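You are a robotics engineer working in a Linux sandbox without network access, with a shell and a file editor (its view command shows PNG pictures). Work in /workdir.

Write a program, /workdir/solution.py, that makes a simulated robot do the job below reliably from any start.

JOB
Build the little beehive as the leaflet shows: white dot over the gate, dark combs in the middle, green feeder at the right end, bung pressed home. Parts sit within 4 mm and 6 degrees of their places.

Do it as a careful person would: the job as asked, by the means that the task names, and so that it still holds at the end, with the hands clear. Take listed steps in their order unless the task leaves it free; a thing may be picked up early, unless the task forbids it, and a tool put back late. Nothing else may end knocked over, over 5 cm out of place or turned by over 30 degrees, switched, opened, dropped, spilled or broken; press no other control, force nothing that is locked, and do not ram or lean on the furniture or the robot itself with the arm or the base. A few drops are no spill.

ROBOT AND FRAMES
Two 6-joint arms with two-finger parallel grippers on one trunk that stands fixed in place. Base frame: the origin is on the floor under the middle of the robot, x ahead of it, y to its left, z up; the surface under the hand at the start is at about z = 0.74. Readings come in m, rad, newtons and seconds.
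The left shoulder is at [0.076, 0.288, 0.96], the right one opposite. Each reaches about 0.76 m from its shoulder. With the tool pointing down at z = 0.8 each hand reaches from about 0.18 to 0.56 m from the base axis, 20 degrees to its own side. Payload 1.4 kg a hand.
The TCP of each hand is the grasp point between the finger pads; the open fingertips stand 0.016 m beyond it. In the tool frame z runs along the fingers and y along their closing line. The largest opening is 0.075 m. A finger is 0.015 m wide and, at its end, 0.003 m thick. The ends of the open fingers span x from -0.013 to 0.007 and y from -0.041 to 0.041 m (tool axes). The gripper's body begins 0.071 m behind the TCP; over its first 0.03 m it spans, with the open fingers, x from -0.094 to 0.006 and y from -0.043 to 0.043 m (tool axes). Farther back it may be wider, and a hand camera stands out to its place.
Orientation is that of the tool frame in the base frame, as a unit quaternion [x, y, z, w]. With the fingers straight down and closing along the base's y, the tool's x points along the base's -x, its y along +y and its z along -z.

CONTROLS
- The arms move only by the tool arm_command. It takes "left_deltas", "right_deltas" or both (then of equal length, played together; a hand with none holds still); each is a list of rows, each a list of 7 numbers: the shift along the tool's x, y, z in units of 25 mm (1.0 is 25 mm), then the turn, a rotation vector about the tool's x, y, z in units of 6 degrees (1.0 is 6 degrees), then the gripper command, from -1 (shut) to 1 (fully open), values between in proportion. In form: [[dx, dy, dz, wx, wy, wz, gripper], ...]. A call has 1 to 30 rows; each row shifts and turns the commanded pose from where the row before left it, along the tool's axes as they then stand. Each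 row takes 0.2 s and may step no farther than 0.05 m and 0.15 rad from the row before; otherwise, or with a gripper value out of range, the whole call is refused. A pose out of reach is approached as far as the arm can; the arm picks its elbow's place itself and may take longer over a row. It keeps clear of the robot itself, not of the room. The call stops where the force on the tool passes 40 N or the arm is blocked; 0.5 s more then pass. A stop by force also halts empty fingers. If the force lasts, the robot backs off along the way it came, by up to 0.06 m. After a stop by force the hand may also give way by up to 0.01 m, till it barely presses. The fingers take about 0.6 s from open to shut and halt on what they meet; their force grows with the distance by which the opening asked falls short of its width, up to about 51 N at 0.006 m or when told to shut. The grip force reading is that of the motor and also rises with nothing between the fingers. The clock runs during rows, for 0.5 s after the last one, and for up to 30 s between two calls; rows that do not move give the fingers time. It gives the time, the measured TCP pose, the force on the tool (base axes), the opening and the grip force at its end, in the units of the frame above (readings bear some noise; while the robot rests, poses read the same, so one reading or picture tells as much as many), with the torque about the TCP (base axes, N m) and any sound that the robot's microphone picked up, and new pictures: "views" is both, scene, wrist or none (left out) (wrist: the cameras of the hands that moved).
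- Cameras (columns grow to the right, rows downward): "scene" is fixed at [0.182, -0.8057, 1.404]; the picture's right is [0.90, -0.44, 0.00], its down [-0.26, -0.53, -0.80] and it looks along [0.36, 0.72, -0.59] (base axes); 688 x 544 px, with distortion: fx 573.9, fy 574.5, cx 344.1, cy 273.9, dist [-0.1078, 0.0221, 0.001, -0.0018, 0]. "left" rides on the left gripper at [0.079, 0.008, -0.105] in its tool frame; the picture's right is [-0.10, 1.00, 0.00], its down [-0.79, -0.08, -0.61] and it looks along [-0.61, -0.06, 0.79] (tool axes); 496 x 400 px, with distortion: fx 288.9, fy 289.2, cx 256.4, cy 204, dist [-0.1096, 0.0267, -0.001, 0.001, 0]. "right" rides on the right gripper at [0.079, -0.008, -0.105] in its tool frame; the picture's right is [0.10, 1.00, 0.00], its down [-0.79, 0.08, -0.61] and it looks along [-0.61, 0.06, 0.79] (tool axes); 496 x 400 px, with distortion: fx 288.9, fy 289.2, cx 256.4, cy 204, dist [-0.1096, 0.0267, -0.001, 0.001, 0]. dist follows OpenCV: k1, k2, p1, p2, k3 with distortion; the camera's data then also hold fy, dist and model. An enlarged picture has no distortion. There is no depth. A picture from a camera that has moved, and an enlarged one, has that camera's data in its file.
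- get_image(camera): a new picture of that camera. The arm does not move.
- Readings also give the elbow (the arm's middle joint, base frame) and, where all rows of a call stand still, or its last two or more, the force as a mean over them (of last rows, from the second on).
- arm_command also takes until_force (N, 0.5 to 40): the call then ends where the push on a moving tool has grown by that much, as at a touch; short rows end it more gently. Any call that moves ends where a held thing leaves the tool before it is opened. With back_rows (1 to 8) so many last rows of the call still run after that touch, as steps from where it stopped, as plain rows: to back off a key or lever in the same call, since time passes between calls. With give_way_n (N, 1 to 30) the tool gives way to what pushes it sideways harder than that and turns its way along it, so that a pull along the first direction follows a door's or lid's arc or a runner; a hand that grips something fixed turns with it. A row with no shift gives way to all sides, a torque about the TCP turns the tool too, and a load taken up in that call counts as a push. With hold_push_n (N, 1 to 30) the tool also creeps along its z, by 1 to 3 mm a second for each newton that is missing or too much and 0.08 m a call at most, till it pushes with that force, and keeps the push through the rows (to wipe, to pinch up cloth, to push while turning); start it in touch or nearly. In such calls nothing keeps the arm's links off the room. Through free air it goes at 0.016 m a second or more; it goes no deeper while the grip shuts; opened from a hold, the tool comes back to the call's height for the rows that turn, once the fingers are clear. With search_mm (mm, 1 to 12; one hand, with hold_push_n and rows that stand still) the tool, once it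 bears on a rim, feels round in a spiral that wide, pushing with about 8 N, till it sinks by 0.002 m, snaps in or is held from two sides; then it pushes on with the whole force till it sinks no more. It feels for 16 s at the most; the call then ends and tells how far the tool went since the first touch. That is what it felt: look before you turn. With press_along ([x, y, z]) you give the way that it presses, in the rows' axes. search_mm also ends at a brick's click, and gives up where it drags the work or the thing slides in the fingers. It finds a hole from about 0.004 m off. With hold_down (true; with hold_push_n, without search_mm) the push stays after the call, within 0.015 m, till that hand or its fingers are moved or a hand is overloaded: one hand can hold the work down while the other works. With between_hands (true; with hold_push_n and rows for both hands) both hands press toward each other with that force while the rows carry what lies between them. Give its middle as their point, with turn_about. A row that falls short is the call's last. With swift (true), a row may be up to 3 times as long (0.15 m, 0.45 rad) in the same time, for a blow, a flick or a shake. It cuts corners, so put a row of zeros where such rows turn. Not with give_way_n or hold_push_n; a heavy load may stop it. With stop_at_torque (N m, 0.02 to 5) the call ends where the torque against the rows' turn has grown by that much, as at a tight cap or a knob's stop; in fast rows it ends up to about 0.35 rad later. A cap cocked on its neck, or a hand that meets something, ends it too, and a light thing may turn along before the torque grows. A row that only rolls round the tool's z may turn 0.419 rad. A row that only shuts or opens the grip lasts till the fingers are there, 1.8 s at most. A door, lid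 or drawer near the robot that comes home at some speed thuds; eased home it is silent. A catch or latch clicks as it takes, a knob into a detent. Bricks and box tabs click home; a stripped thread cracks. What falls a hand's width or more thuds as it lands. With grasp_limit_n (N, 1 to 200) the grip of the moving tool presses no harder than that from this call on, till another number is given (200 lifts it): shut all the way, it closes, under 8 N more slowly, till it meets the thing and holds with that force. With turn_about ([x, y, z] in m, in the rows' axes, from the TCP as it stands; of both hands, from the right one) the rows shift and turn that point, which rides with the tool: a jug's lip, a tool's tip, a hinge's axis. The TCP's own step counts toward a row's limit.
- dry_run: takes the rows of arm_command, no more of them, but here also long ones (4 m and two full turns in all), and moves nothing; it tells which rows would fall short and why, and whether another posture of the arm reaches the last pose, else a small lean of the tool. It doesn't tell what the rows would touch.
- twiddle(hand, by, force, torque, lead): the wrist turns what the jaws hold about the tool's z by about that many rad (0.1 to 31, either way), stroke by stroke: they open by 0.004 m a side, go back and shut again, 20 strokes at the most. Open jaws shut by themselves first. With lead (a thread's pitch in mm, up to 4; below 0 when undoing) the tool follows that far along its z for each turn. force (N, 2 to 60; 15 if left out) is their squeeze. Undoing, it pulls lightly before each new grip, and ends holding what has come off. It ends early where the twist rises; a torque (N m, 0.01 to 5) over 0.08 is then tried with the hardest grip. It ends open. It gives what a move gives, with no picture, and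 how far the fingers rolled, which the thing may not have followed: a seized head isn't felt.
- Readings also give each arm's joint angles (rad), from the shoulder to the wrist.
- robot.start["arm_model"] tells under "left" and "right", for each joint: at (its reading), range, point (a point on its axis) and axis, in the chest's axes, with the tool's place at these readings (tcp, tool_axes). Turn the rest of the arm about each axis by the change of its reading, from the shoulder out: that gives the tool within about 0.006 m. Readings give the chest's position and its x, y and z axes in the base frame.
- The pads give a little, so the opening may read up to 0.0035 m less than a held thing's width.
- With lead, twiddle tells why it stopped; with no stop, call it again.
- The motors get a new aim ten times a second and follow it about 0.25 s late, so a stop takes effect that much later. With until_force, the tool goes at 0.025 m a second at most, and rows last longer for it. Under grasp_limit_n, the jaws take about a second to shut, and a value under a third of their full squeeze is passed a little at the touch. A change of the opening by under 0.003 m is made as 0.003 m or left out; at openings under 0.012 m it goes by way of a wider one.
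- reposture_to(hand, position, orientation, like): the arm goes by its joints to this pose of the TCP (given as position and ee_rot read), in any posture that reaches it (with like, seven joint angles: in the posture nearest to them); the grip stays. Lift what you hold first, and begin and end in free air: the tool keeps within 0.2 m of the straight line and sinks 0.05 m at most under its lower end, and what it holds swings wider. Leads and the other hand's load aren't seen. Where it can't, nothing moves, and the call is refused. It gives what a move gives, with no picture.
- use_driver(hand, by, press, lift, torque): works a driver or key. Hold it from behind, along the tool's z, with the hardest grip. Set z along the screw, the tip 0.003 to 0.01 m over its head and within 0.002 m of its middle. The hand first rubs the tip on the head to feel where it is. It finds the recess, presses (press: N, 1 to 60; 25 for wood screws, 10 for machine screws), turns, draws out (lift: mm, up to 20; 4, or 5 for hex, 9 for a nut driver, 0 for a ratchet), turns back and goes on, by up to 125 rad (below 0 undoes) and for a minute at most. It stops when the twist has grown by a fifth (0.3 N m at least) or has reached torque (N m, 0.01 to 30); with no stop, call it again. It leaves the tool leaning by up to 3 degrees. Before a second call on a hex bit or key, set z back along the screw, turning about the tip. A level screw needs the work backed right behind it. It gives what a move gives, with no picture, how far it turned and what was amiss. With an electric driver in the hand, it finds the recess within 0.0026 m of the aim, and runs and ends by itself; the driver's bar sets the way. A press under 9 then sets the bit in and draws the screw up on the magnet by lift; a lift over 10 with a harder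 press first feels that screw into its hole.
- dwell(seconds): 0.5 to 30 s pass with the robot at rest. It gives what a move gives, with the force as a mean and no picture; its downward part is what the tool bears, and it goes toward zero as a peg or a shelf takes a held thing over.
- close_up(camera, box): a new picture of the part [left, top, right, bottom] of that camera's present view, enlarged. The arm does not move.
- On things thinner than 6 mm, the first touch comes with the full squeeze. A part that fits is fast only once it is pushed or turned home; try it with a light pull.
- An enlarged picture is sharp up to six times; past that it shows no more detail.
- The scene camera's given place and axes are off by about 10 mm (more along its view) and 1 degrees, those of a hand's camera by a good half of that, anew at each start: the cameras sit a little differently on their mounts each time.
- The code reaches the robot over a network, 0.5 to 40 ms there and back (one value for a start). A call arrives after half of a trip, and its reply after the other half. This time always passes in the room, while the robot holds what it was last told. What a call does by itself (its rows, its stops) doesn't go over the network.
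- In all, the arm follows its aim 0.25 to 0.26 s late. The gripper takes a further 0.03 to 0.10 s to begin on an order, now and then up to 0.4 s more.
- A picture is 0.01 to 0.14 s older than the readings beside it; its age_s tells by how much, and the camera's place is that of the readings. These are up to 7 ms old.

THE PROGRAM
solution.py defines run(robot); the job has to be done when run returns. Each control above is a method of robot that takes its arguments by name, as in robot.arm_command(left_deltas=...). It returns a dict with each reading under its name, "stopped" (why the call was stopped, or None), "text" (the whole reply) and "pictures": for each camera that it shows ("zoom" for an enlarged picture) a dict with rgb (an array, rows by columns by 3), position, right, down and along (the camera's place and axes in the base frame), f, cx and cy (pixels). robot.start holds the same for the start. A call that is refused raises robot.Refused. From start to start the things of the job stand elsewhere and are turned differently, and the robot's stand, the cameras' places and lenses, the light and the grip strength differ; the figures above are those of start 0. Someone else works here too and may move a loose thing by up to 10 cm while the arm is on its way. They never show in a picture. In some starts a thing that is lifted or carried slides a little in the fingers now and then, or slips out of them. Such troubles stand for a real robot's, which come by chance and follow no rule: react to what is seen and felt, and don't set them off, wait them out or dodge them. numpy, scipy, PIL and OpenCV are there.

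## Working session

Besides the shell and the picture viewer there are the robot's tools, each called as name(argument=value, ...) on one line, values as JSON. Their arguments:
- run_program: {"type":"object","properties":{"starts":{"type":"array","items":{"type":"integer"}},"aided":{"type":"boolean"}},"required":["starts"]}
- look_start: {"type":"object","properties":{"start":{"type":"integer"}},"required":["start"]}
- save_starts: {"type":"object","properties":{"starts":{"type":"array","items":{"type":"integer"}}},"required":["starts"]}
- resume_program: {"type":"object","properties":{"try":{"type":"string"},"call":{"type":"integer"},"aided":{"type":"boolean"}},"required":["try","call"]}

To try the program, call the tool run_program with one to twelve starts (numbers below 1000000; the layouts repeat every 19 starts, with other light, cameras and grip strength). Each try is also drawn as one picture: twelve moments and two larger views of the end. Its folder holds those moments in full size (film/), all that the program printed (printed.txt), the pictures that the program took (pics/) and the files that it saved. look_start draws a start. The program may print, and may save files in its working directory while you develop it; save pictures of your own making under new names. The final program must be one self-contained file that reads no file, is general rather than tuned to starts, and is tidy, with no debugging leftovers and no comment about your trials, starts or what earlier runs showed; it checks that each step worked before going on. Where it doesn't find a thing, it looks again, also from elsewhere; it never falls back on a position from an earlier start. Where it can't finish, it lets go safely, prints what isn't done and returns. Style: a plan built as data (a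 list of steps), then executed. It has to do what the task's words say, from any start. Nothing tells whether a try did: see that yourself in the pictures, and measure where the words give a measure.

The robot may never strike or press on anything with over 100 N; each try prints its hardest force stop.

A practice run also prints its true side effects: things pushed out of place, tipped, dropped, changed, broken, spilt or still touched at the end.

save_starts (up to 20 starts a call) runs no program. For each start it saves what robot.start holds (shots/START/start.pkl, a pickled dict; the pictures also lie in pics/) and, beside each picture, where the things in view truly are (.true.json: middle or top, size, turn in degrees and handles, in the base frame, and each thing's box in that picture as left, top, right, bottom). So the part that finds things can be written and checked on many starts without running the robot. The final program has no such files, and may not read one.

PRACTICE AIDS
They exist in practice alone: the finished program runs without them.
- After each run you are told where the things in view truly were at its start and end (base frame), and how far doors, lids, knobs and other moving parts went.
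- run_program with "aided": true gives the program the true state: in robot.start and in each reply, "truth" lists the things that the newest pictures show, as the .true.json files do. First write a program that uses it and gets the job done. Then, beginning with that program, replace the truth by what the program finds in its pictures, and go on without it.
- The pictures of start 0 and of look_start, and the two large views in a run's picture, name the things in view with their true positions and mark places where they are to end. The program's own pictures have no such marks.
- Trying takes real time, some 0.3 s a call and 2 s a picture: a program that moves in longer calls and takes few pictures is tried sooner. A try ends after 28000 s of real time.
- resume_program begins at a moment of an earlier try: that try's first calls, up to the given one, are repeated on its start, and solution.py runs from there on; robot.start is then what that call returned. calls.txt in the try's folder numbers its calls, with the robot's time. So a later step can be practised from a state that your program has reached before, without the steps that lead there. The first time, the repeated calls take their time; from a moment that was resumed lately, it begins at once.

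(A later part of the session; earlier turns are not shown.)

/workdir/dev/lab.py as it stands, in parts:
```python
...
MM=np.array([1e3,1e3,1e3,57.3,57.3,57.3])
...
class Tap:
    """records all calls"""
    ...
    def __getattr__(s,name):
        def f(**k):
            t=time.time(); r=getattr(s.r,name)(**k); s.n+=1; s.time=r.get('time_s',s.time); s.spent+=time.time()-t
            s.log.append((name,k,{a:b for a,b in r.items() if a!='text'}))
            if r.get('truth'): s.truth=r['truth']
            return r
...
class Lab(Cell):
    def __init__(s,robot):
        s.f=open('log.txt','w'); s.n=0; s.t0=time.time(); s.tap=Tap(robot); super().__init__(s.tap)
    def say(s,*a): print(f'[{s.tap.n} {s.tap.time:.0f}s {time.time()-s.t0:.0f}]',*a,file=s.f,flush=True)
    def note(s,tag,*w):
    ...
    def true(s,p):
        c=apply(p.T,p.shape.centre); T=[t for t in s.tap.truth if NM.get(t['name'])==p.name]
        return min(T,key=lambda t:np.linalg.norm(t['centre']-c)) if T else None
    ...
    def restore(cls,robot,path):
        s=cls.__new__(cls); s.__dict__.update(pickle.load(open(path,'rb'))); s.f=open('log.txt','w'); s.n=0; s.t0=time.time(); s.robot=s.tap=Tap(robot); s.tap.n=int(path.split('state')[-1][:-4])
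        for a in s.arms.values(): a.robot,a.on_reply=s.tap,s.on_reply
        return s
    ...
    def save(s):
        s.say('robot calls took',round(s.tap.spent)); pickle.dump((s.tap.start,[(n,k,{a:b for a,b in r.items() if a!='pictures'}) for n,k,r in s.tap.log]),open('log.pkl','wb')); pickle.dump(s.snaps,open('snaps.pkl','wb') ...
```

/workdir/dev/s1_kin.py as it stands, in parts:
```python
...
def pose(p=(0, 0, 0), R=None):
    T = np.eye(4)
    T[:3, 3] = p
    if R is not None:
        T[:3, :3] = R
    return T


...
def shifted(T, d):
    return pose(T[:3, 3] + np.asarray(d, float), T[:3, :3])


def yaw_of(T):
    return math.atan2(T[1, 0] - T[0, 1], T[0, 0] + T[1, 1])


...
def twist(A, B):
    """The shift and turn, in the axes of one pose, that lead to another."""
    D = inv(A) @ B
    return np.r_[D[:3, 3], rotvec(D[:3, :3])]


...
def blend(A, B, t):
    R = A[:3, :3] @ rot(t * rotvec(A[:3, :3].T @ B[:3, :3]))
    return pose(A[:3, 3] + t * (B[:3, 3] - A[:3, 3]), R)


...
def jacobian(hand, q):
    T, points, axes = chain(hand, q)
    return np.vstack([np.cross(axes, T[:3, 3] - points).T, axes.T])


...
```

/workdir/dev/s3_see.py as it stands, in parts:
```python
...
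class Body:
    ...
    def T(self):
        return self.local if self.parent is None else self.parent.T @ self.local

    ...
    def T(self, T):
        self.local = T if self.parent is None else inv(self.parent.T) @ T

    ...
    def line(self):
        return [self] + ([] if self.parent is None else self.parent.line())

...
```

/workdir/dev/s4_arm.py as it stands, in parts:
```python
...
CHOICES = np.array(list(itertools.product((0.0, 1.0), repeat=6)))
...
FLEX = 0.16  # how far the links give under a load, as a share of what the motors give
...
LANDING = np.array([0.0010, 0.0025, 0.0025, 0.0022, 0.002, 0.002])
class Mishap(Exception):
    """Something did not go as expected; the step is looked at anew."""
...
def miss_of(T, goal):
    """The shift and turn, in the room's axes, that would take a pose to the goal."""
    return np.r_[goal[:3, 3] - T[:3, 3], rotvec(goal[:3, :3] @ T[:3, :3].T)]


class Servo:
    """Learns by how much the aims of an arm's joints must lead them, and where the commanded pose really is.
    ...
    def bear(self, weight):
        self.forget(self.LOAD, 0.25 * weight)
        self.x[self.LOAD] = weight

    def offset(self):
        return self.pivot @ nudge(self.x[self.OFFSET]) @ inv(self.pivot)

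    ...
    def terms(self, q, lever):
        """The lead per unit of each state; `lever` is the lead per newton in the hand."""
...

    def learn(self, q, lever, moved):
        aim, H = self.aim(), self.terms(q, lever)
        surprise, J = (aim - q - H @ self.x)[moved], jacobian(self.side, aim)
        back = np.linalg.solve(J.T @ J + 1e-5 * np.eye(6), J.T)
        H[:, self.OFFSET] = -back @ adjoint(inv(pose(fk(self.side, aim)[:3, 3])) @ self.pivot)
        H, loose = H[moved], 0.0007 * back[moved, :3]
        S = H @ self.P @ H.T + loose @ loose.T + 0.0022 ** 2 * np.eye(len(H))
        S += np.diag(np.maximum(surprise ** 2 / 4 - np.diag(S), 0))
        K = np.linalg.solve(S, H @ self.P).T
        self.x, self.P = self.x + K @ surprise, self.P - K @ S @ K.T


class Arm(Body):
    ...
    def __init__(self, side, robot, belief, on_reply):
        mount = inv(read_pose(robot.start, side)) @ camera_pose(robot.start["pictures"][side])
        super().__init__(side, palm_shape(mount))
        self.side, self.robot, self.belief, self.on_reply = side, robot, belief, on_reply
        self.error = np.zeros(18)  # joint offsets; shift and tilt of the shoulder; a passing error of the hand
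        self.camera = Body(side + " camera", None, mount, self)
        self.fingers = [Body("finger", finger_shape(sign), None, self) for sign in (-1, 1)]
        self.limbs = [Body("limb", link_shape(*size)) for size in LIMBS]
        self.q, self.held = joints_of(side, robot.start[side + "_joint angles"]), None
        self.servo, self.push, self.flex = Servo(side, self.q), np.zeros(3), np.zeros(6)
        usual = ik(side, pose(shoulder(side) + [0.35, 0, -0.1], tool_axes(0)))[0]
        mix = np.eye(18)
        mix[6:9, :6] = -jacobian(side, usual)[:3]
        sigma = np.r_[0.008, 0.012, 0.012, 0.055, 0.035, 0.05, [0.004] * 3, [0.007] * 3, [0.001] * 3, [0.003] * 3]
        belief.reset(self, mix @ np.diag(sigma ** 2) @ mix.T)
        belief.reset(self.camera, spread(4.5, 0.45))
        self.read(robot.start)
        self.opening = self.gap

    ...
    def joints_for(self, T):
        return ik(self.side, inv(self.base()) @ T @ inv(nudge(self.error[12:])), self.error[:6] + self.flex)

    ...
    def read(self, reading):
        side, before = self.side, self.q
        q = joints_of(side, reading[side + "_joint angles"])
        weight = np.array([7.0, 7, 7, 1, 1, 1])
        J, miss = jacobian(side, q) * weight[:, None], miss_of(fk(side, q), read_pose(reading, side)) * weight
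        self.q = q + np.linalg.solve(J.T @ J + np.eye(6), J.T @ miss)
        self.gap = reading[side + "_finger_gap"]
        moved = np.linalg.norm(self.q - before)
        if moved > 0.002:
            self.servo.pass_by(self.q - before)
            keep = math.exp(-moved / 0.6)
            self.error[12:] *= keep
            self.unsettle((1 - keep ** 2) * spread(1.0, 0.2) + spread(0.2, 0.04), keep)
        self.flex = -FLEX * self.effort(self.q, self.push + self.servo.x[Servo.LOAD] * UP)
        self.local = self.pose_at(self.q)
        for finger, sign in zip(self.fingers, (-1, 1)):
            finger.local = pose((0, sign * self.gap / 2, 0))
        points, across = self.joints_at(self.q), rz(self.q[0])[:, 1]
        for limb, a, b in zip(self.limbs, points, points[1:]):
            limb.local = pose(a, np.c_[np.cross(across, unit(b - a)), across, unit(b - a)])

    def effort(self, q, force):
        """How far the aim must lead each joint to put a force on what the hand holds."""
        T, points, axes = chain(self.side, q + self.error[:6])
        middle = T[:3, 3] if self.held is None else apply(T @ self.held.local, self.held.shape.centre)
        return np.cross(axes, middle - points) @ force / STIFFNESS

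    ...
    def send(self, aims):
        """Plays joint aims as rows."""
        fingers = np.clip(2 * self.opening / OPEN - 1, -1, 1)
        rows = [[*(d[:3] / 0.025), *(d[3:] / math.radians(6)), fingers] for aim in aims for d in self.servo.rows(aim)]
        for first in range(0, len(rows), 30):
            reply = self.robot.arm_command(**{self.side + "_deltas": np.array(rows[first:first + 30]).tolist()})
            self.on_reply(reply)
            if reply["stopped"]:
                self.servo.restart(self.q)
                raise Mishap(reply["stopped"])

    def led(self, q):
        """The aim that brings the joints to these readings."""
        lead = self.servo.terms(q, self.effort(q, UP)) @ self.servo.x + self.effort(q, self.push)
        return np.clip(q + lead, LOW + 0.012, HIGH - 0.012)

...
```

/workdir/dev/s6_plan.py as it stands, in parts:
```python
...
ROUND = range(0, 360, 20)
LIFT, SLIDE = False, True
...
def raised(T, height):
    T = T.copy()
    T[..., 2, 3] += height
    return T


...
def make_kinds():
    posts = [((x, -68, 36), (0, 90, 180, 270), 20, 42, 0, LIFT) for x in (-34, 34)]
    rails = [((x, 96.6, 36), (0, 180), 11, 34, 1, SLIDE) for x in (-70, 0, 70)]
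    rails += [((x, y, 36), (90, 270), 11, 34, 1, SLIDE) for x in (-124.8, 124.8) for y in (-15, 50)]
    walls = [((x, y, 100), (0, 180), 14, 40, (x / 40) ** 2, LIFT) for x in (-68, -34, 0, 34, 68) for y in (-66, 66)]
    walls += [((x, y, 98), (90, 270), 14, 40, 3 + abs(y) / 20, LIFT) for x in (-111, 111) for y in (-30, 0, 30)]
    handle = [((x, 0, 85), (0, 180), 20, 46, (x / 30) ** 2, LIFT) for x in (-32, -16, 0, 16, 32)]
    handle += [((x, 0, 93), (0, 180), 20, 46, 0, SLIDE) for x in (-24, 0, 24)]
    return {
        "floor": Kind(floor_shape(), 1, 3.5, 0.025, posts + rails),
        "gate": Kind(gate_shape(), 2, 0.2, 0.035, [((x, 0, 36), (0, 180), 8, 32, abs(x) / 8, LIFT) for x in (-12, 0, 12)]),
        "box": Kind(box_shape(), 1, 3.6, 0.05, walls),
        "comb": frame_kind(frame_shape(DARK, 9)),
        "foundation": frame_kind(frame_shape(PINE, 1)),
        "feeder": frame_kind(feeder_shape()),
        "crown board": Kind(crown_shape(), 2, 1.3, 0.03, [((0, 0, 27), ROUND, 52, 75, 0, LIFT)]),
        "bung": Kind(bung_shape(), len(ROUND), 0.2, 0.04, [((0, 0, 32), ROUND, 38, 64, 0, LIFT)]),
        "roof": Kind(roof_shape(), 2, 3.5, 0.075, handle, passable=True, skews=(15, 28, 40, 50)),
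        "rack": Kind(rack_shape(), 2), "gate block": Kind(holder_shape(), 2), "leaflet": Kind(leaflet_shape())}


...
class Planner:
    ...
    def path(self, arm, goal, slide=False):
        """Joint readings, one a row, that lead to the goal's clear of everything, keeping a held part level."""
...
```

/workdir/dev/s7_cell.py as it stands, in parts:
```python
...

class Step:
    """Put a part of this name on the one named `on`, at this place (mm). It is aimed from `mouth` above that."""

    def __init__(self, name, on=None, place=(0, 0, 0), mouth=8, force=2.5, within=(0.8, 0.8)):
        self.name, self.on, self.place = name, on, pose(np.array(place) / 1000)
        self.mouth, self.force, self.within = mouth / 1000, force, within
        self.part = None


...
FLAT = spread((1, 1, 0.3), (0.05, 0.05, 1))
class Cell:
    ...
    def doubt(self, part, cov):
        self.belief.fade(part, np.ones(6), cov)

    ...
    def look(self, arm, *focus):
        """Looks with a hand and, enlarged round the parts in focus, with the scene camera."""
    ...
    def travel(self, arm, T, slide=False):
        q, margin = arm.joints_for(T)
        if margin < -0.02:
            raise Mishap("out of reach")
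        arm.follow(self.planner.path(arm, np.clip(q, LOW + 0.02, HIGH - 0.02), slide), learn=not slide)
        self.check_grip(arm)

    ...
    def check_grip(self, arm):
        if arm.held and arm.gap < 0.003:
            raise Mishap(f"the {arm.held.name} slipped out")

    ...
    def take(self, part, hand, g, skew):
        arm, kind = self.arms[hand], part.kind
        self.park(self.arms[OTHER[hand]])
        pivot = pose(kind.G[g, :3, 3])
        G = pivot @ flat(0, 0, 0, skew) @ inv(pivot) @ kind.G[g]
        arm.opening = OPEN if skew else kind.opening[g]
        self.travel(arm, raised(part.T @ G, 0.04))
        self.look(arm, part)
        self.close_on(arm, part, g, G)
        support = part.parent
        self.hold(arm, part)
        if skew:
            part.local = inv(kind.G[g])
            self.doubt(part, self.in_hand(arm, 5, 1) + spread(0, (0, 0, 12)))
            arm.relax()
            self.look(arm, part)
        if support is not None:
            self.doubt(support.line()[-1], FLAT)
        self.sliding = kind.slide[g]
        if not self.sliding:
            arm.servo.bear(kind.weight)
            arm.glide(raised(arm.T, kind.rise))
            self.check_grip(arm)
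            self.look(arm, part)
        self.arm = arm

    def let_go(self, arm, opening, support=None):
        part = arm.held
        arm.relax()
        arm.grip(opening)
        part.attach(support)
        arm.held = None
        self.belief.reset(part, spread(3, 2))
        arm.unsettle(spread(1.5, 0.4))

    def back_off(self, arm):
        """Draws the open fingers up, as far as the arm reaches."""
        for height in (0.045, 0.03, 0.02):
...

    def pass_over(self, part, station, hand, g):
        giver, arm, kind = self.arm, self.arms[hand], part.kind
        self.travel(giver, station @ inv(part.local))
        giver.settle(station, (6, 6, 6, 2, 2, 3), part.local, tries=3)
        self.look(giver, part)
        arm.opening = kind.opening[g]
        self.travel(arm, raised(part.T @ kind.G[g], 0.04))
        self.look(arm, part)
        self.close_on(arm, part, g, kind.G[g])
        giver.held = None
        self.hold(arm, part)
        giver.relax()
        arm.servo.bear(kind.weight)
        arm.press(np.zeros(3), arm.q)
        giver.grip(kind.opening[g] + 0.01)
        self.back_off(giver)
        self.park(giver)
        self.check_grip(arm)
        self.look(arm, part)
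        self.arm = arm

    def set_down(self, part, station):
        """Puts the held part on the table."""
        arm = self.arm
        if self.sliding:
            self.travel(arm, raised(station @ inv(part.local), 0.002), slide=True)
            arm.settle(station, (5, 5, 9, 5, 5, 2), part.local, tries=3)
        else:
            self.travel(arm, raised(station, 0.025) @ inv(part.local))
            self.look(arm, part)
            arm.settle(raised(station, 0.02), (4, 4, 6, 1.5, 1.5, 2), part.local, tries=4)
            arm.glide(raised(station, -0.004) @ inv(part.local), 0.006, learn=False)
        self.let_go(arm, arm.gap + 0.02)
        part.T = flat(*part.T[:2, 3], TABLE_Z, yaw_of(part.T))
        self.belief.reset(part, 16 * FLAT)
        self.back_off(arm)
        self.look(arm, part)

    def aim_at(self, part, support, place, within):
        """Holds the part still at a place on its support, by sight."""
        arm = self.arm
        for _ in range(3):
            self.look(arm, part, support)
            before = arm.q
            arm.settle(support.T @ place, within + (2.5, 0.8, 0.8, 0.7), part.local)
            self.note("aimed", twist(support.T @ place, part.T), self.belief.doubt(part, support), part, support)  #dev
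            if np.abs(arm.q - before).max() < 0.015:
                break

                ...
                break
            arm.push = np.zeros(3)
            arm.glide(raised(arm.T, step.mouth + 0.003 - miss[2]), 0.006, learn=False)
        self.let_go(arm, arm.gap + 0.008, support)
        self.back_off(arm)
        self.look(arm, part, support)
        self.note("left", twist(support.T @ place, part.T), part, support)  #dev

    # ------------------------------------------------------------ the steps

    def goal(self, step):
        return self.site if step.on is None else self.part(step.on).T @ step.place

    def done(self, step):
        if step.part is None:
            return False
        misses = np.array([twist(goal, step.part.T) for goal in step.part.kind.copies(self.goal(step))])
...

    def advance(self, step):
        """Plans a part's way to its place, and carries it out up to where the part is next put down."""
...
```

```bash
cd /workdir/dev; python3 - <<'E'
s=open('s4_arm.py').read()
s=s.replace("self.flex = -FLEX * self.effort(self.q, self.push + self.servo.x[Servo.LOAD] * UP)","self.flex = -FLEX * self.effort(self.q, self.servo.x[Servo.LOAD] * UP)")
s=s.replace("self.servo, self.push, self.flex = Servo(side, self.q), np.zeros(3), np.zeros(6)","self.servo, self.flex = Servo(side, self.q), np.zeros(6)")
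s=s.replace('''    def learn(self, q, lever, moved):
        aim, H = self.aim(), self.terms(q, lever)
''','''    def learn(self, aim, q, lever, moved):
        H = self.terms(q, lever)
''')
old=s[s.index("    def led(self"):]
new='''    def led(self, q, push=0.0):
        """The aim that brings the joints to these readings, and then presses down with so many newtons."""
        lever = self.effort(q, UP)
        return np.clip(q + self.servo.terms(q, lever) @ self.servo.x - push * lever, LOW + 0.012, HIGH - 0.012)

    def learn(self, aim, moved):
        self.servo.learn(aim, self.q, self.effort(self.q, UP), moved)

    def follow(self, path, learn=True):
        """Goes through joint readings, one a row, aiming ahead of each joint by its friction."""
        start, last, aims = self.q, self.q, []
        for q in path:
            self.servo.sense = np.clip(self.servo.sense + (q - last) / 0.002, -1, 1)
            aims.append(self.led(q))
            last = q
        self.send(aims + aims[-1:])
        if learn:
            self.learn(aims[-1], (np.abs(self.servo.sense) > 0.9) & (np.abs(path - start).max(0) > 0.004))

    def glide(self, goal, step=0.012, learn=True):
        """Goes straight to a pose."""
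        length, angle = gap(self.T, goal)
        n = int(max(length, angle / 3) / step) + 2
        q, margin = self.joints_for(np.array([blend(self.T, goal, (k + 1) / n) for k in range(n)]))
        if margin.min() < -0.06:
            raise Mishap("out of reach")
        self.follow(q, learn)

    def motions(self, offset):
        """How each joint moves a pose that rides on the hand."""
        J = jacobian(self.side, self.q + self.error[:6])
        J[:3] += np.cross(J[3:].T, self.T[:3, :3] @ offset[:3, 3]).T
        return J

    def settle(self, goal, within, offset=np.eye(4), tries=8, hover=0.0):
        """Brings a pose that rides on the hand to the goal, moving no more joints than is worth it.

        With `hover` it stays that far above, on the arc along which the shoulder alone will dip it to the goal.
        """
        within = np.r_[np.array(within[:3]) / 1000, np.radians(within[3:])]
        axes = np.kron(np.eye(2), rz(-yaw_of(goal)) if goal[2, 2] > 0.9 else rz(-self.q[0] + self.q[5])) / within[:, None]
        stuck, extra = np.zeros(6), np.zeros(6)
        for left in range(tries, -1, -1):
            J, before, shear = self.motions(offset), self.q, np.eye(6)
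            if hover:
                shear[:, 2] = np.where(np.arange(6) == 2, 1.0, -J[:, 1] / J[2, 1])
            miss = axes @ (shear @ miss_of(self.T @ offset, goal) + np.r_[hover * UP, 0, 0, 0])
            if np.abs(miss).max() < 1 or not left:
                return np.abs(miss).max()
            A = (axes @ shear @ J) * CHOICES[:, None]
            steps = np.linalg.solve(A.transpose(0, 2, 1) @ A + 400 * np.eye(6), (miss @ A)[..., None])
            cost = ((miss - (A @ steps)[..., 0]) ** 2).sum(1) + ((A * LANDING) ** 2).sum((1, 2)) + 0.02 * CHOICES.sum(1)
            step = np.clip(steps[1 + cost[1:].argmin(), :, 0], -0.1, 0.1)
            sense = np.sign(np.round(step, 6))
            extra = np.where(stuck * sense > 0, extra + 1.3 * LANDING, 0.0)
            self.servo.sense = np.zeros(6)
            rest = self.led(before + step)
            self.servo.sense = sense
            aim = self.led(before + step) + extra * sense
            self.send([(aim + self.servo.aim()) / 2, aim, aim, aim, rest])
            stuck = sense * ((self.q - before) * sense < 0.3 * np.abs(step))
            self.learn(aim, (sense != 0) & (stuck == 0))
            self.servo.sense = np.zeros(6)

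    def ease_to(self, aim, step=0.025):
        last = self.servo.aim()
        n = int(np.abs(aim - last).max() / step) + 2
        self.send([last + (aim - last) * (k + 1) / n for k in range(n)] + [aim])

    def dip(self, q, offset, depth):
        """Lowers a pose that rides on the hand by the shoulder alone; friction holds the other joints."""
        self.servo.sense = np.eye(6)[1]
        self.ease_to(self.led(q - depth / self.motions(offset)[2, 1] * self.servo.sense), 0.015)

    def press(self, force, q):
        """Presses down on what the hand bears on at these joint readings."""
        self.servo.sense = np.clip(-force * self.effort(q, UP) / 0.004, -1, 1)
        self.ease_to(self.led(q, force * (1 + FLEX)))

    def relax(self, q, weight=0.0):
        """Rests at these joint readings."""
        self.servo.sense = np.zeros(6)
        self.servo.bear(weight)
        self.ease_to(self.led(q), 0.04)

    def grip(self, opening):
        self.opening = opening
        self.send([self.servo.aim()] * 3)
'''
s=s.replace(old,new)
s=s.replace('''        for first in range(0, len(rows), 30):
            reply =''','''        for first in range(0, len(rows), 30):
            reply = self.reply =''')
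open('s4_arm.py','w').write(s)

s=open('s7_cell.py').read()
old=s[s.index("class Step:"):s.index("LOOSE =")]
new='''class Mouth:
    """A tight spot, met `height` above the seat by the part's section at `level`. All in mm."""

    def __init__(self, height, within, level=0, aside=(0, 0)):
        self.height, self.within, self.key = height / 1000, within, pose((0, 0, level / 1000))
        self.aside = np.array(aside) / 1000


class Step:
    """Put a part of this name on the one named `on`, at this place (mm), and press it with this force (N)."""

    def __init__(self, name, on=None, place=(0, 0, 0), mouths=(), force=2.0):
        self.name, self.on, self.place, self.mouths, self.force = name, on, pose(np.array(place) / 1000), mouths, force
        self.part = None


def slot(name, k):
    return Step(name, "box", (34 * (k - 3.5), 0, 11.3), [Mouth(86, (2.0, 1.5)), Mouth(13.5, (1.5, 0.5), level=85)])


def leaflet_steps():
    return [Step("floor"),
            Step("gate", "floor", (0, -68, 18.5), [Mouth(17.5, (0.6, 1.0))]),
            Step("box", "floor", (0, 17.3, 17.7), [Mouth(18, (1.2, 0.8), aside=(0, 1.7))]),
            slot("comb", 3), slot("comb", 4),
            slot("foundation", 1), slot("foundation", 2), slot("foundation", 5),
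            slot("feeder", 6),
            Step("crown board", "box", (0, 0, 110), [Mouth(0, (0.8, 0.8))], force=0),
            Step("bung", "crown board", (0, 0, 10.5), [Mouth(14, (0.8, 0.8))], force=28),
            Step("roof", "box", (0, 0, 98), [Mouth(21, (1.2, 1.2)), Mouth(0, (0.8, 0.8))], force=0)]


HOVER = 0.007
RETRIES = np.array([(0, 0), (0, 0), (0, 1), (0, -1), (1, 0), (-1, 0)]) * 0.001
'''
s=s.replace(old,new)
old=s[s.index("    def aim_at("):s.index("    # ------------------------------------------------------------ the steps")]
new='''    def enter(self, part, support, place, mouth):
        """Aims the held part at a tight spot by sight, and dips it in."""
        arm = self.arm

        def height():
            return (part.T @ mouth.key - support.T @ place @ mouth.key)[2, 3] - mouth.height

        for attempt, shift in enumerate(RETRIES):
            entry = shifted(place, np.r_[mouth.aside + shift, mouth.height])
            if abs(height() - HOVER) > 0.005:
                arm.glide(support.T @ raised(entry, HOVER + 0.001) @ inv(part.local), 0.008, learn=False)
            for _ in range(3):
                self.look(arm, part, support)
                before = arm.q
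                off = arm.settle(support.T @ entry @ mouth.key, mouth.within + (3, 1.1, 1.1, 0.7), part.local @ mouth.key, hover=HOVER)
                self.note("aimed", np.array([off]), twist(support.T @ entry @ mouth.key, part.T @ mouth.key), part, support)  #dev
                if np.abs(arm.q - before).max() < 0.025 and off < 1.5:
                    break
            q, above = arm.q, height()
            for depth in (0.008, 0.017):
                arm.dip(q, part.local @ mouth.key, above + depth)
                self.check_grip(arm)
                self.note("dipped", twist(support.T @ entry @ mouth.key, part.T @ mouth.key), part, support)  #dev
                if height() < (-0.005 if mouth.height else 0.0):
                    return
            if not mouth.height and height() < 0.002:
                return
        raise Mishap(f"the {part.name} does not go in")

    def seat(self, part, step, support, place):
        """Brings the held part over its place, passes it through the tight spots, and presses it home."""
        arm, over = self.arm, raised(place, part.kind.rise + 0.006)
        self.travel(arm, support.T @ over @ inv(part.local))
        if part.kind.rise > step.mouths[0].height + 0.015:
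            self.look(arm, part, support)
            arm.settle(support.T @ over, (3, 3, 6, 1.5, 1.5, 1.5), part.local, tries=3)
        for mouth in step.mouths:
            self.enter(part, support, place, mouth)
        q = arm.q
        if step.force:
            arm.glide(support.T @ place @ inv(part.local), 0.005, learn=False)
            q = arm.joints_for(support.T @ place @ inv(part.local))[0]
            self.note("down", twist(support.T @ place, part.T), part, support)  #dev
            self.pressing(arm, step, q, part, support, place)  #dev
            arm.press(step.force, q)
            self.note("pressed", twist(support.T @ place, part.T), part, support)  #dev
        self.doubt(support.line()[-1], FLAT)
        self.let_go(arm, q, arm.gap + 0.008, support)
        part.local = blend(part.local, place, 0.7)
        self.back_off(arm)
        self.look(arm, part, support)
        self.note("left", twist(support.T @ place, part.T), part, support)  #dev

    def pressing(self, *args):  #dev
        pass  #dev

'''
s=s.replace(old,new)
s=s.replace('''    def let_go(self, arm, opening, support=None):
        part = arm.held
        arm.relax()
''','''    def let_go(self, arm, q, opening, support=None):
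        part = arm.held
        arm.relax(q)
''').replace("self.let_go(arm, arm.gap + 0.02)","self.let_go(arm, arm.q, arm.gap + 0.02)").replace("            arm.relax()\n","            arm.relax(arm.q)\n")
s=s.replace('''        giver.relax()
        arm.servo.bear(kind.weight)
        arm.press(np.zeros(3), arm.q)
''','''        giver.relax(giver.q)
        arm.relax(arm.q, kind.weight)
''')
open('s7_cell.py','w').write(s)
s=open('s6_plan.py').read()
s=s.replace("[((0, 0, 32), ROUND, 38, 64, 0, LIFT)]","[((0, 0, 35), ROUND, 38, 64, 0, LIFT)]")
open('s6_plan.py','w').write(s)
s=open('lab.py').read()
s=s.replace("            s.log.append((name,k,{a:b for a,b in r.items() if a!='text'}))","            s.log.append((name,k,{a:b for a,b in r.items() if a!='pictures'}))\n            odd={a:b for a,b in r.items() if not a.startswith(('left','right','chest','time','truth','text','pictures','taken')) and 'times;' not in a and b}\n            if odd: s.say('REPLY',odd)")
s=s.replace("s.tap=Tap(robot); super()","s.tap=Tap(robot); s.tap.say=s.say; super()").replace("s.tap.n=int(path","s.tap.say=s.say; s.tap.n=int(path")
open('lab.py','w').write(s)
E
cat > ../solution.py <<'E'
import sys,os; sys.path.insert(0,'/workdir/dev')
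from lab import *
class X(Lab):
    def pressing(s,arm,step,q,part,support,place):
        if step.name!='bung': return
        for F in (3,6,10,14,18,22,26,30):
            arm.press(F,q); s.say(F,arm.reply['left_wrist_force'],s.true(part),s.true(support)['centre'],twist(support.T@place,part.T)*MM)
        arm.relax(q); s.say('relaxed',s.true(part))
        s.look(arm,part,support)
        arm.glide(raised(arm.T,.012),.004,False); s.say('pulled',s.true(part),s.true(support))
        arm.glide(raised(arm.T,-.012),.004,False); s.say('back',s.true(part),s.true(support))
def run(robot):
    c=X.restore(robot,'/workdir/runs/012_start10/state129.pkl'); c.kinds.update(make_kinds())
    for p in c.parts: p.kind=c.kinds[p.name]
    old=c.steps; c.steps=leaflet_steps()
    for a,b in zip(old,c.steps): b.part=a.part
    try:
        for step in c.steps[-2:]:
            c.advance(step)
            c.say('STEP',step.name,c.done(step),c.true(step.part))
    except Exception: c.say(traceback.format_exc())
    finally: c.save()
E
```

```text
(no output)
```

resume_program(try="012_start10", call=129, aided=true)

```text
start 10: the program ran to its end; ended at 302 s after 26 calls; force stops 0; side effects: hv bung is still touched; picture: runs/013_start10/film.png
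truly, at the start (base frame, m): hive floor middle [0.558, 0.176, 0.758], turned -94.0 degrees; entrance gate middle [0.341, 0.191, 0.765], turned -104.0 degrees; hive box middle [0.605, 0.484, 0.795], turned -88.0 degrees; foundation frame middle [0.377, -0.035, 0.797], turned -96.0 degrees; foundation frame middle [0.365, -0.158, 0.797], turned -96.0 degrees; comb frame middle [0.373, -0.076, 0.797], turned -96.0 degrees; comb frame middle [0.358, -0.239, 0.797], turned -96.0 degrees; foundation frame middle [0.362, -0.198, 0.797], turned -96.0 degrees; frame feeder middle [0.369, -0.117, 0.797], turned -96.0 degrees; crown board middle [0.375, 0.568, 0.752], turned -96.0 degrees; hive roof middle [0.591, -0.151, 0.785], turned -99.0 degrees; cork bung middle [0.394, 0.049, 0.755], turned 107.0 degrees; gate block middle [0.341, 0.191, 0.748], turned -104.0 degrees; frame rack middle [0.367, -0.137, 0.789], turned -96.0 degrees
truly, at the end (base frame, m): hive floor middle [0.508, 0.205, 0.758], turned -108.0 degrees; entrance gate middle [0.341, 0.191, 0.765], turned -104.0 degrees; hive box middle [0.524, 0.2, 0.813], turned -108.0 degrees; foundation frame middle [0.377, -0.035, 0.797], turned -96.0 degrees; foundation frame middle [0.365, -0.158, 0.797], turned -96.0 degrees; comb frame middle [0.374, -0.076, 0.797], turned -96.0 degrees; comb frame middle [0.358, -0.239, 0.797], turned -96.0 degrees; foundation frame middle [0.362, -0.198, 0.797], turned -96.0 degrees; frame feeder middle [0.369, -0.117, 0.797], turned -96.0 degrees; crown board middle [0.522, 0.2, 0.88], turned -109.0 degrees; hive roof middle [0.591, -0.151, 0.785], turned -99.0 degrees; cork bung middle [0.522, 0.2, 0.893], turned 112.0 degrees; gate block middle [0.341, 0.191, 0.748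], turned -104.0 degrees; leaflet middle [0.844, 0.253, 0.873], turned -87.0 degrees; frame rack middle [0.367, -0.137, 0.789], turned -96.0 degrees
```

```bash
cd /workdir; ls; ls dev; wc -l dev/s?_*.py dev/lab.py; cat solution.py; tail -60 runs/013_start10/log.txt; tail -30 runs/013_start10/printed.txt
```

```text
dev
dev_bak1
lay.py
pics
runs
shots
solution.py
start0
__pycache__
dv.py
fake.py
fitkin.py
lab.py
meas.py
models0.py
modfit.py
old_see.py
s1_kin.py
s2_shape.py
s3_see.py
s4_arm.py
s5_find.py
s6_plan.py
s7_cell.py
sh.py
sheet.py
t1.py
t10.py
t11.py
t12.py
t13.py
t14.py
t15.py
t16.py
t17.py
t18.py
t19.py
t2.py
t20.py
t21.py
t22.py
t23.py
t24.py
t25.py
t3.py
t4.py
t5.py
t6.py
t7.py
t8.py
t9.py
tr.py
xlib.py
  170 dev/s1_kin.py
  169 dev/s2_shape.py
  367 dev/s3_see.py
  282 dev/s4_arm.py
  106 dev/s5_find.py
  397 dev/s6_plan.py
  355 dev/s7_cell.py
   74 dev/lab.py
 1920 total
import sys,os; sys.path.insert(0,'/workdir/dev')
from lab import *
class X(Lab):
    def pressing(s,arm,step,q,part,support,place):
        if step.name!='bung': return
        for F in (3,6,10,14,18,22,26,30):
            arm.press(F,q); s.say(F,arm.reply['left_wrist_force'],s.true(part),s.true(support)['centre'],twist(support.T@place,part.T)*MM)
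        arm.relax(q); s.say('relaxed',s.true(part))
        s.look(arm,part,support)
        arm.glide(raised(arm.T,.012),.004,False); s.say('pulled',s.true(part),s.true(support))
        arm.glide(raised(arm.T,-.012),.004,False); s.say('back',s.true(part),s.true(support))
def run(robot):
    c=X.restore(robot,'/workdir/runs/012_start10/state129.pkl'); c.kinds.update(make_kinds())
    for p in c.parts: p.kind=c.kinds[p.name]
    old=c.steps; c.steps=leaflet_steps()
    for a,b in zip(old,c.steps): b.part=a.part
    try:
        for step in c.steps[-2:]:
            c.advance(step)
            c.say('STEP',step.name,c.done(step),c.true(step.part))
    except Exception: c.say(traceback.format_exc())
    finally: c.save()
[129 0s 2] ROUTE bung (394,48,740,107) l25[0 0]>(523,200,879,111) 0.6
[133 267s 15]   o0 com:0.6/162 fee:0.5/44 left[ 0.5 -2.1  0.4  0.1  0.2  0. ] 
[134 269s 16] at grasp [ 0.2 -0.  -1.4 -0.2 -0.   0.2]
[135 271s 17] gap 0.0359
[138 272s 22]   o2 bun:0.5/44 
[142 284s 38]   o4 com:0.3/19 com:0.2/12 bun:0.6/48 BAD comb
[142 284s 38]   o6 com:0.2/12 bun:0.6/48 
[145 287s 43]   o8 com:0.4/19 com:0.6/13 bun:0.6/47 
[145 287s 43] aimed [0.8] [ 0.2 -0.2  4.9  0.4 -0.1 -0.2] | err [-1.6  0.7 -0.6] t0
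[146 290s 46] dipped [ 0.8  1.4 -9.3  1.6 -1.  -0.1] | err [ 0.2 -1.1 -1.8] t2
[147 292s 48] down [-0.2  0.2  0.9  0.   0.1  0.1] | err [ 0.2 -0.1  0.4] t0
[148 293s 49] 3 [-0.5, 0.3, 4.7] {'name': 'cork bung', 'centre': [0.522, 0.2, 0.894], 'size': [0.038, 0.038, 0.03], 'yaw': 112.0, 'tilt': 0, 'foot_top_z': [0.879, 0.909]} [0.522, 0.2, 0.88] [ 0.8  0.6 -1.1  0.  -0.1  0.1]
[149 294s 50] 6 [-5.0, -0.3, 6.8] {'name': 'cork bung', 'centre': [0.522, 0.2, 0.894], 'size': [0.038, 0.038, 0.03], 'yaw': 112.0, 'tilt': 0, 'foot_top_z': [0.879, 0.909]} [0.522, 0.2, 0.88] [ 1.4  1.  -1.9  0.2 -0.3  0.1]
[150 296s 52] 10 [0.8, -1.2, 13.7] {'name': 'cork bung', 'centre': [0.522, 0.2, 0.894], 'size': [0.038, 0.038, 0.03], 'yaw': 112.0, 'tilt': 0, 'foot_top_z': [0.879, 0.909]} [0.522, 0.2, 0.88] [ 2.5  0.6 -2.8  0.2 -0.4  0.1]
[151 297s 54] 14 [-0.4, -0.3, 18.5] {'name': 'cork bung', 'centre': [0.522, 0.2, 0.894], 'size': [0.038, 0.038, 0.03], 'yaw': 112.0, 'tilt': 0, 'foot_top_z': [0.879, 0.909]} [0.522, 0.2, 0.88] [ 2.5  1.3 -3.9  0.3 -0.6  0.1]
[152 298s 55] REPLY {'heard': 'snap'}
[152 298s 55] 18 [-1.0, 0.3, 21.9] {'name': 'cork bung', 'centre': [0.522, 0.2, 0.893], 'size': [0.038, 0.038, 0.03], 'yaw': 112.0, 'tilt': 0, 'foot_top_z': [0.878, 0.908]} [0.522, 0.2, 0.88] [ 3.4  3.3 -6.4  0.7 -1.   0.1]
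[153 300s 57] 22 [-3.1, 0.2, 24.1] {'name': 'cork bung', 'centre': [0.522, 0.2, 0.893], 'size': [0.038, 0.038, 0.03], 'yaw': 112.0, 'tilt': 0, 'foot_top_z': [0.878, 0.908]} [0.522, 0.2, 0.88] [  5.5   4.8 -12.3   1.6  -1.6   0.1]
[154 301s 59] 26 [-1.0, -0.2, 29.9] {'name': 'cork bung', 'centre': [0.522, 0.2, 0.893], 'size': [0.038, 0.038, 0.03], 'yaw': 112.0, 'tilt': 0, 'foot_top_z': [0.878, 0.908]} [0.522, 0.2, 0.88] [  5.5   5.4 -13.4   1.7  -1.7   0.1]
[155 302s 60] REPLY {'stopped': 'stopped in row 4 (left hand): the arm was blocked; the commanded pose is now the measured one', 'stops so far': 1, 'stopped in row 4 (left hand)': 'the arm was blocked; the commanded pose is now the measured one'}
[155 302s 60] Traceback (most recent call last):
  File "solution.py", line 19, in run
    c.advance(step)
    ~~~~~~~~~^^^^^^
  File "/workdir/dev/s7_cell.py", line 336, in advance
    return self.seat(part, step, support, min(places, key=lambda place: gap(support.T @ place, move[1])[1]))
           ~~~~~~~~~^^^^^^^^^^^^^^^^^^^^^^^^^^^^^^^^^^^^^^^^^^^^^^^^^^^^^^^^^^^^^^^^^^^^^^^^^^^^^^^^^^^^^^^^
  File "/workdir/dev/s7_cell.py", line 296, in seat
    self.pressing(arm, step, q, part, support, place)  #dev
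    ~~~~~~~~~~~~~^^^^^^^^^^^^^^^^^^^^^^^^^^^^^^^^^^^^
  File "solution.py", line 7, in pressing
    arm.press(F,q); s.say(F,arm.reply['left_wrist_force'],s.true(part),s.true(support)['centre'],twist(support.T@place,part.T)*MM)
    ~~~~~~~~~^^^^^
  File "/workdir/dev/s4_arm.py", line 272, in press
    self.ease_to(self.led(q, force * (1 + FLEX)))
    ~~~~~~~~~~~~^^^^^^^^^^^^^^^^^^^^^^^^^^^^^^^^^
  File "/workdir/dev/s4_arm.py", line 262, in ease_to
    self.send([last + (aim - last) * (k + 1) / n for k in range(n)] + [aim])
    ~~~~~~~~~^^^^^^^^^^^^^^^^^^^^^^^^^^^^^^^^^^^^^^^^^^^^^^^^^^^^^^^^^^^^^^^
  File "/workdir/dev/s4_arm.py", line 193, in send
    raise Mishap(reply["stopped"])
s4_arm.Mishap: stopped in row 4 (left hand): the arm was blocked; the commanded pose is now the measured one

[155 302s 60] robot calls took 50
```

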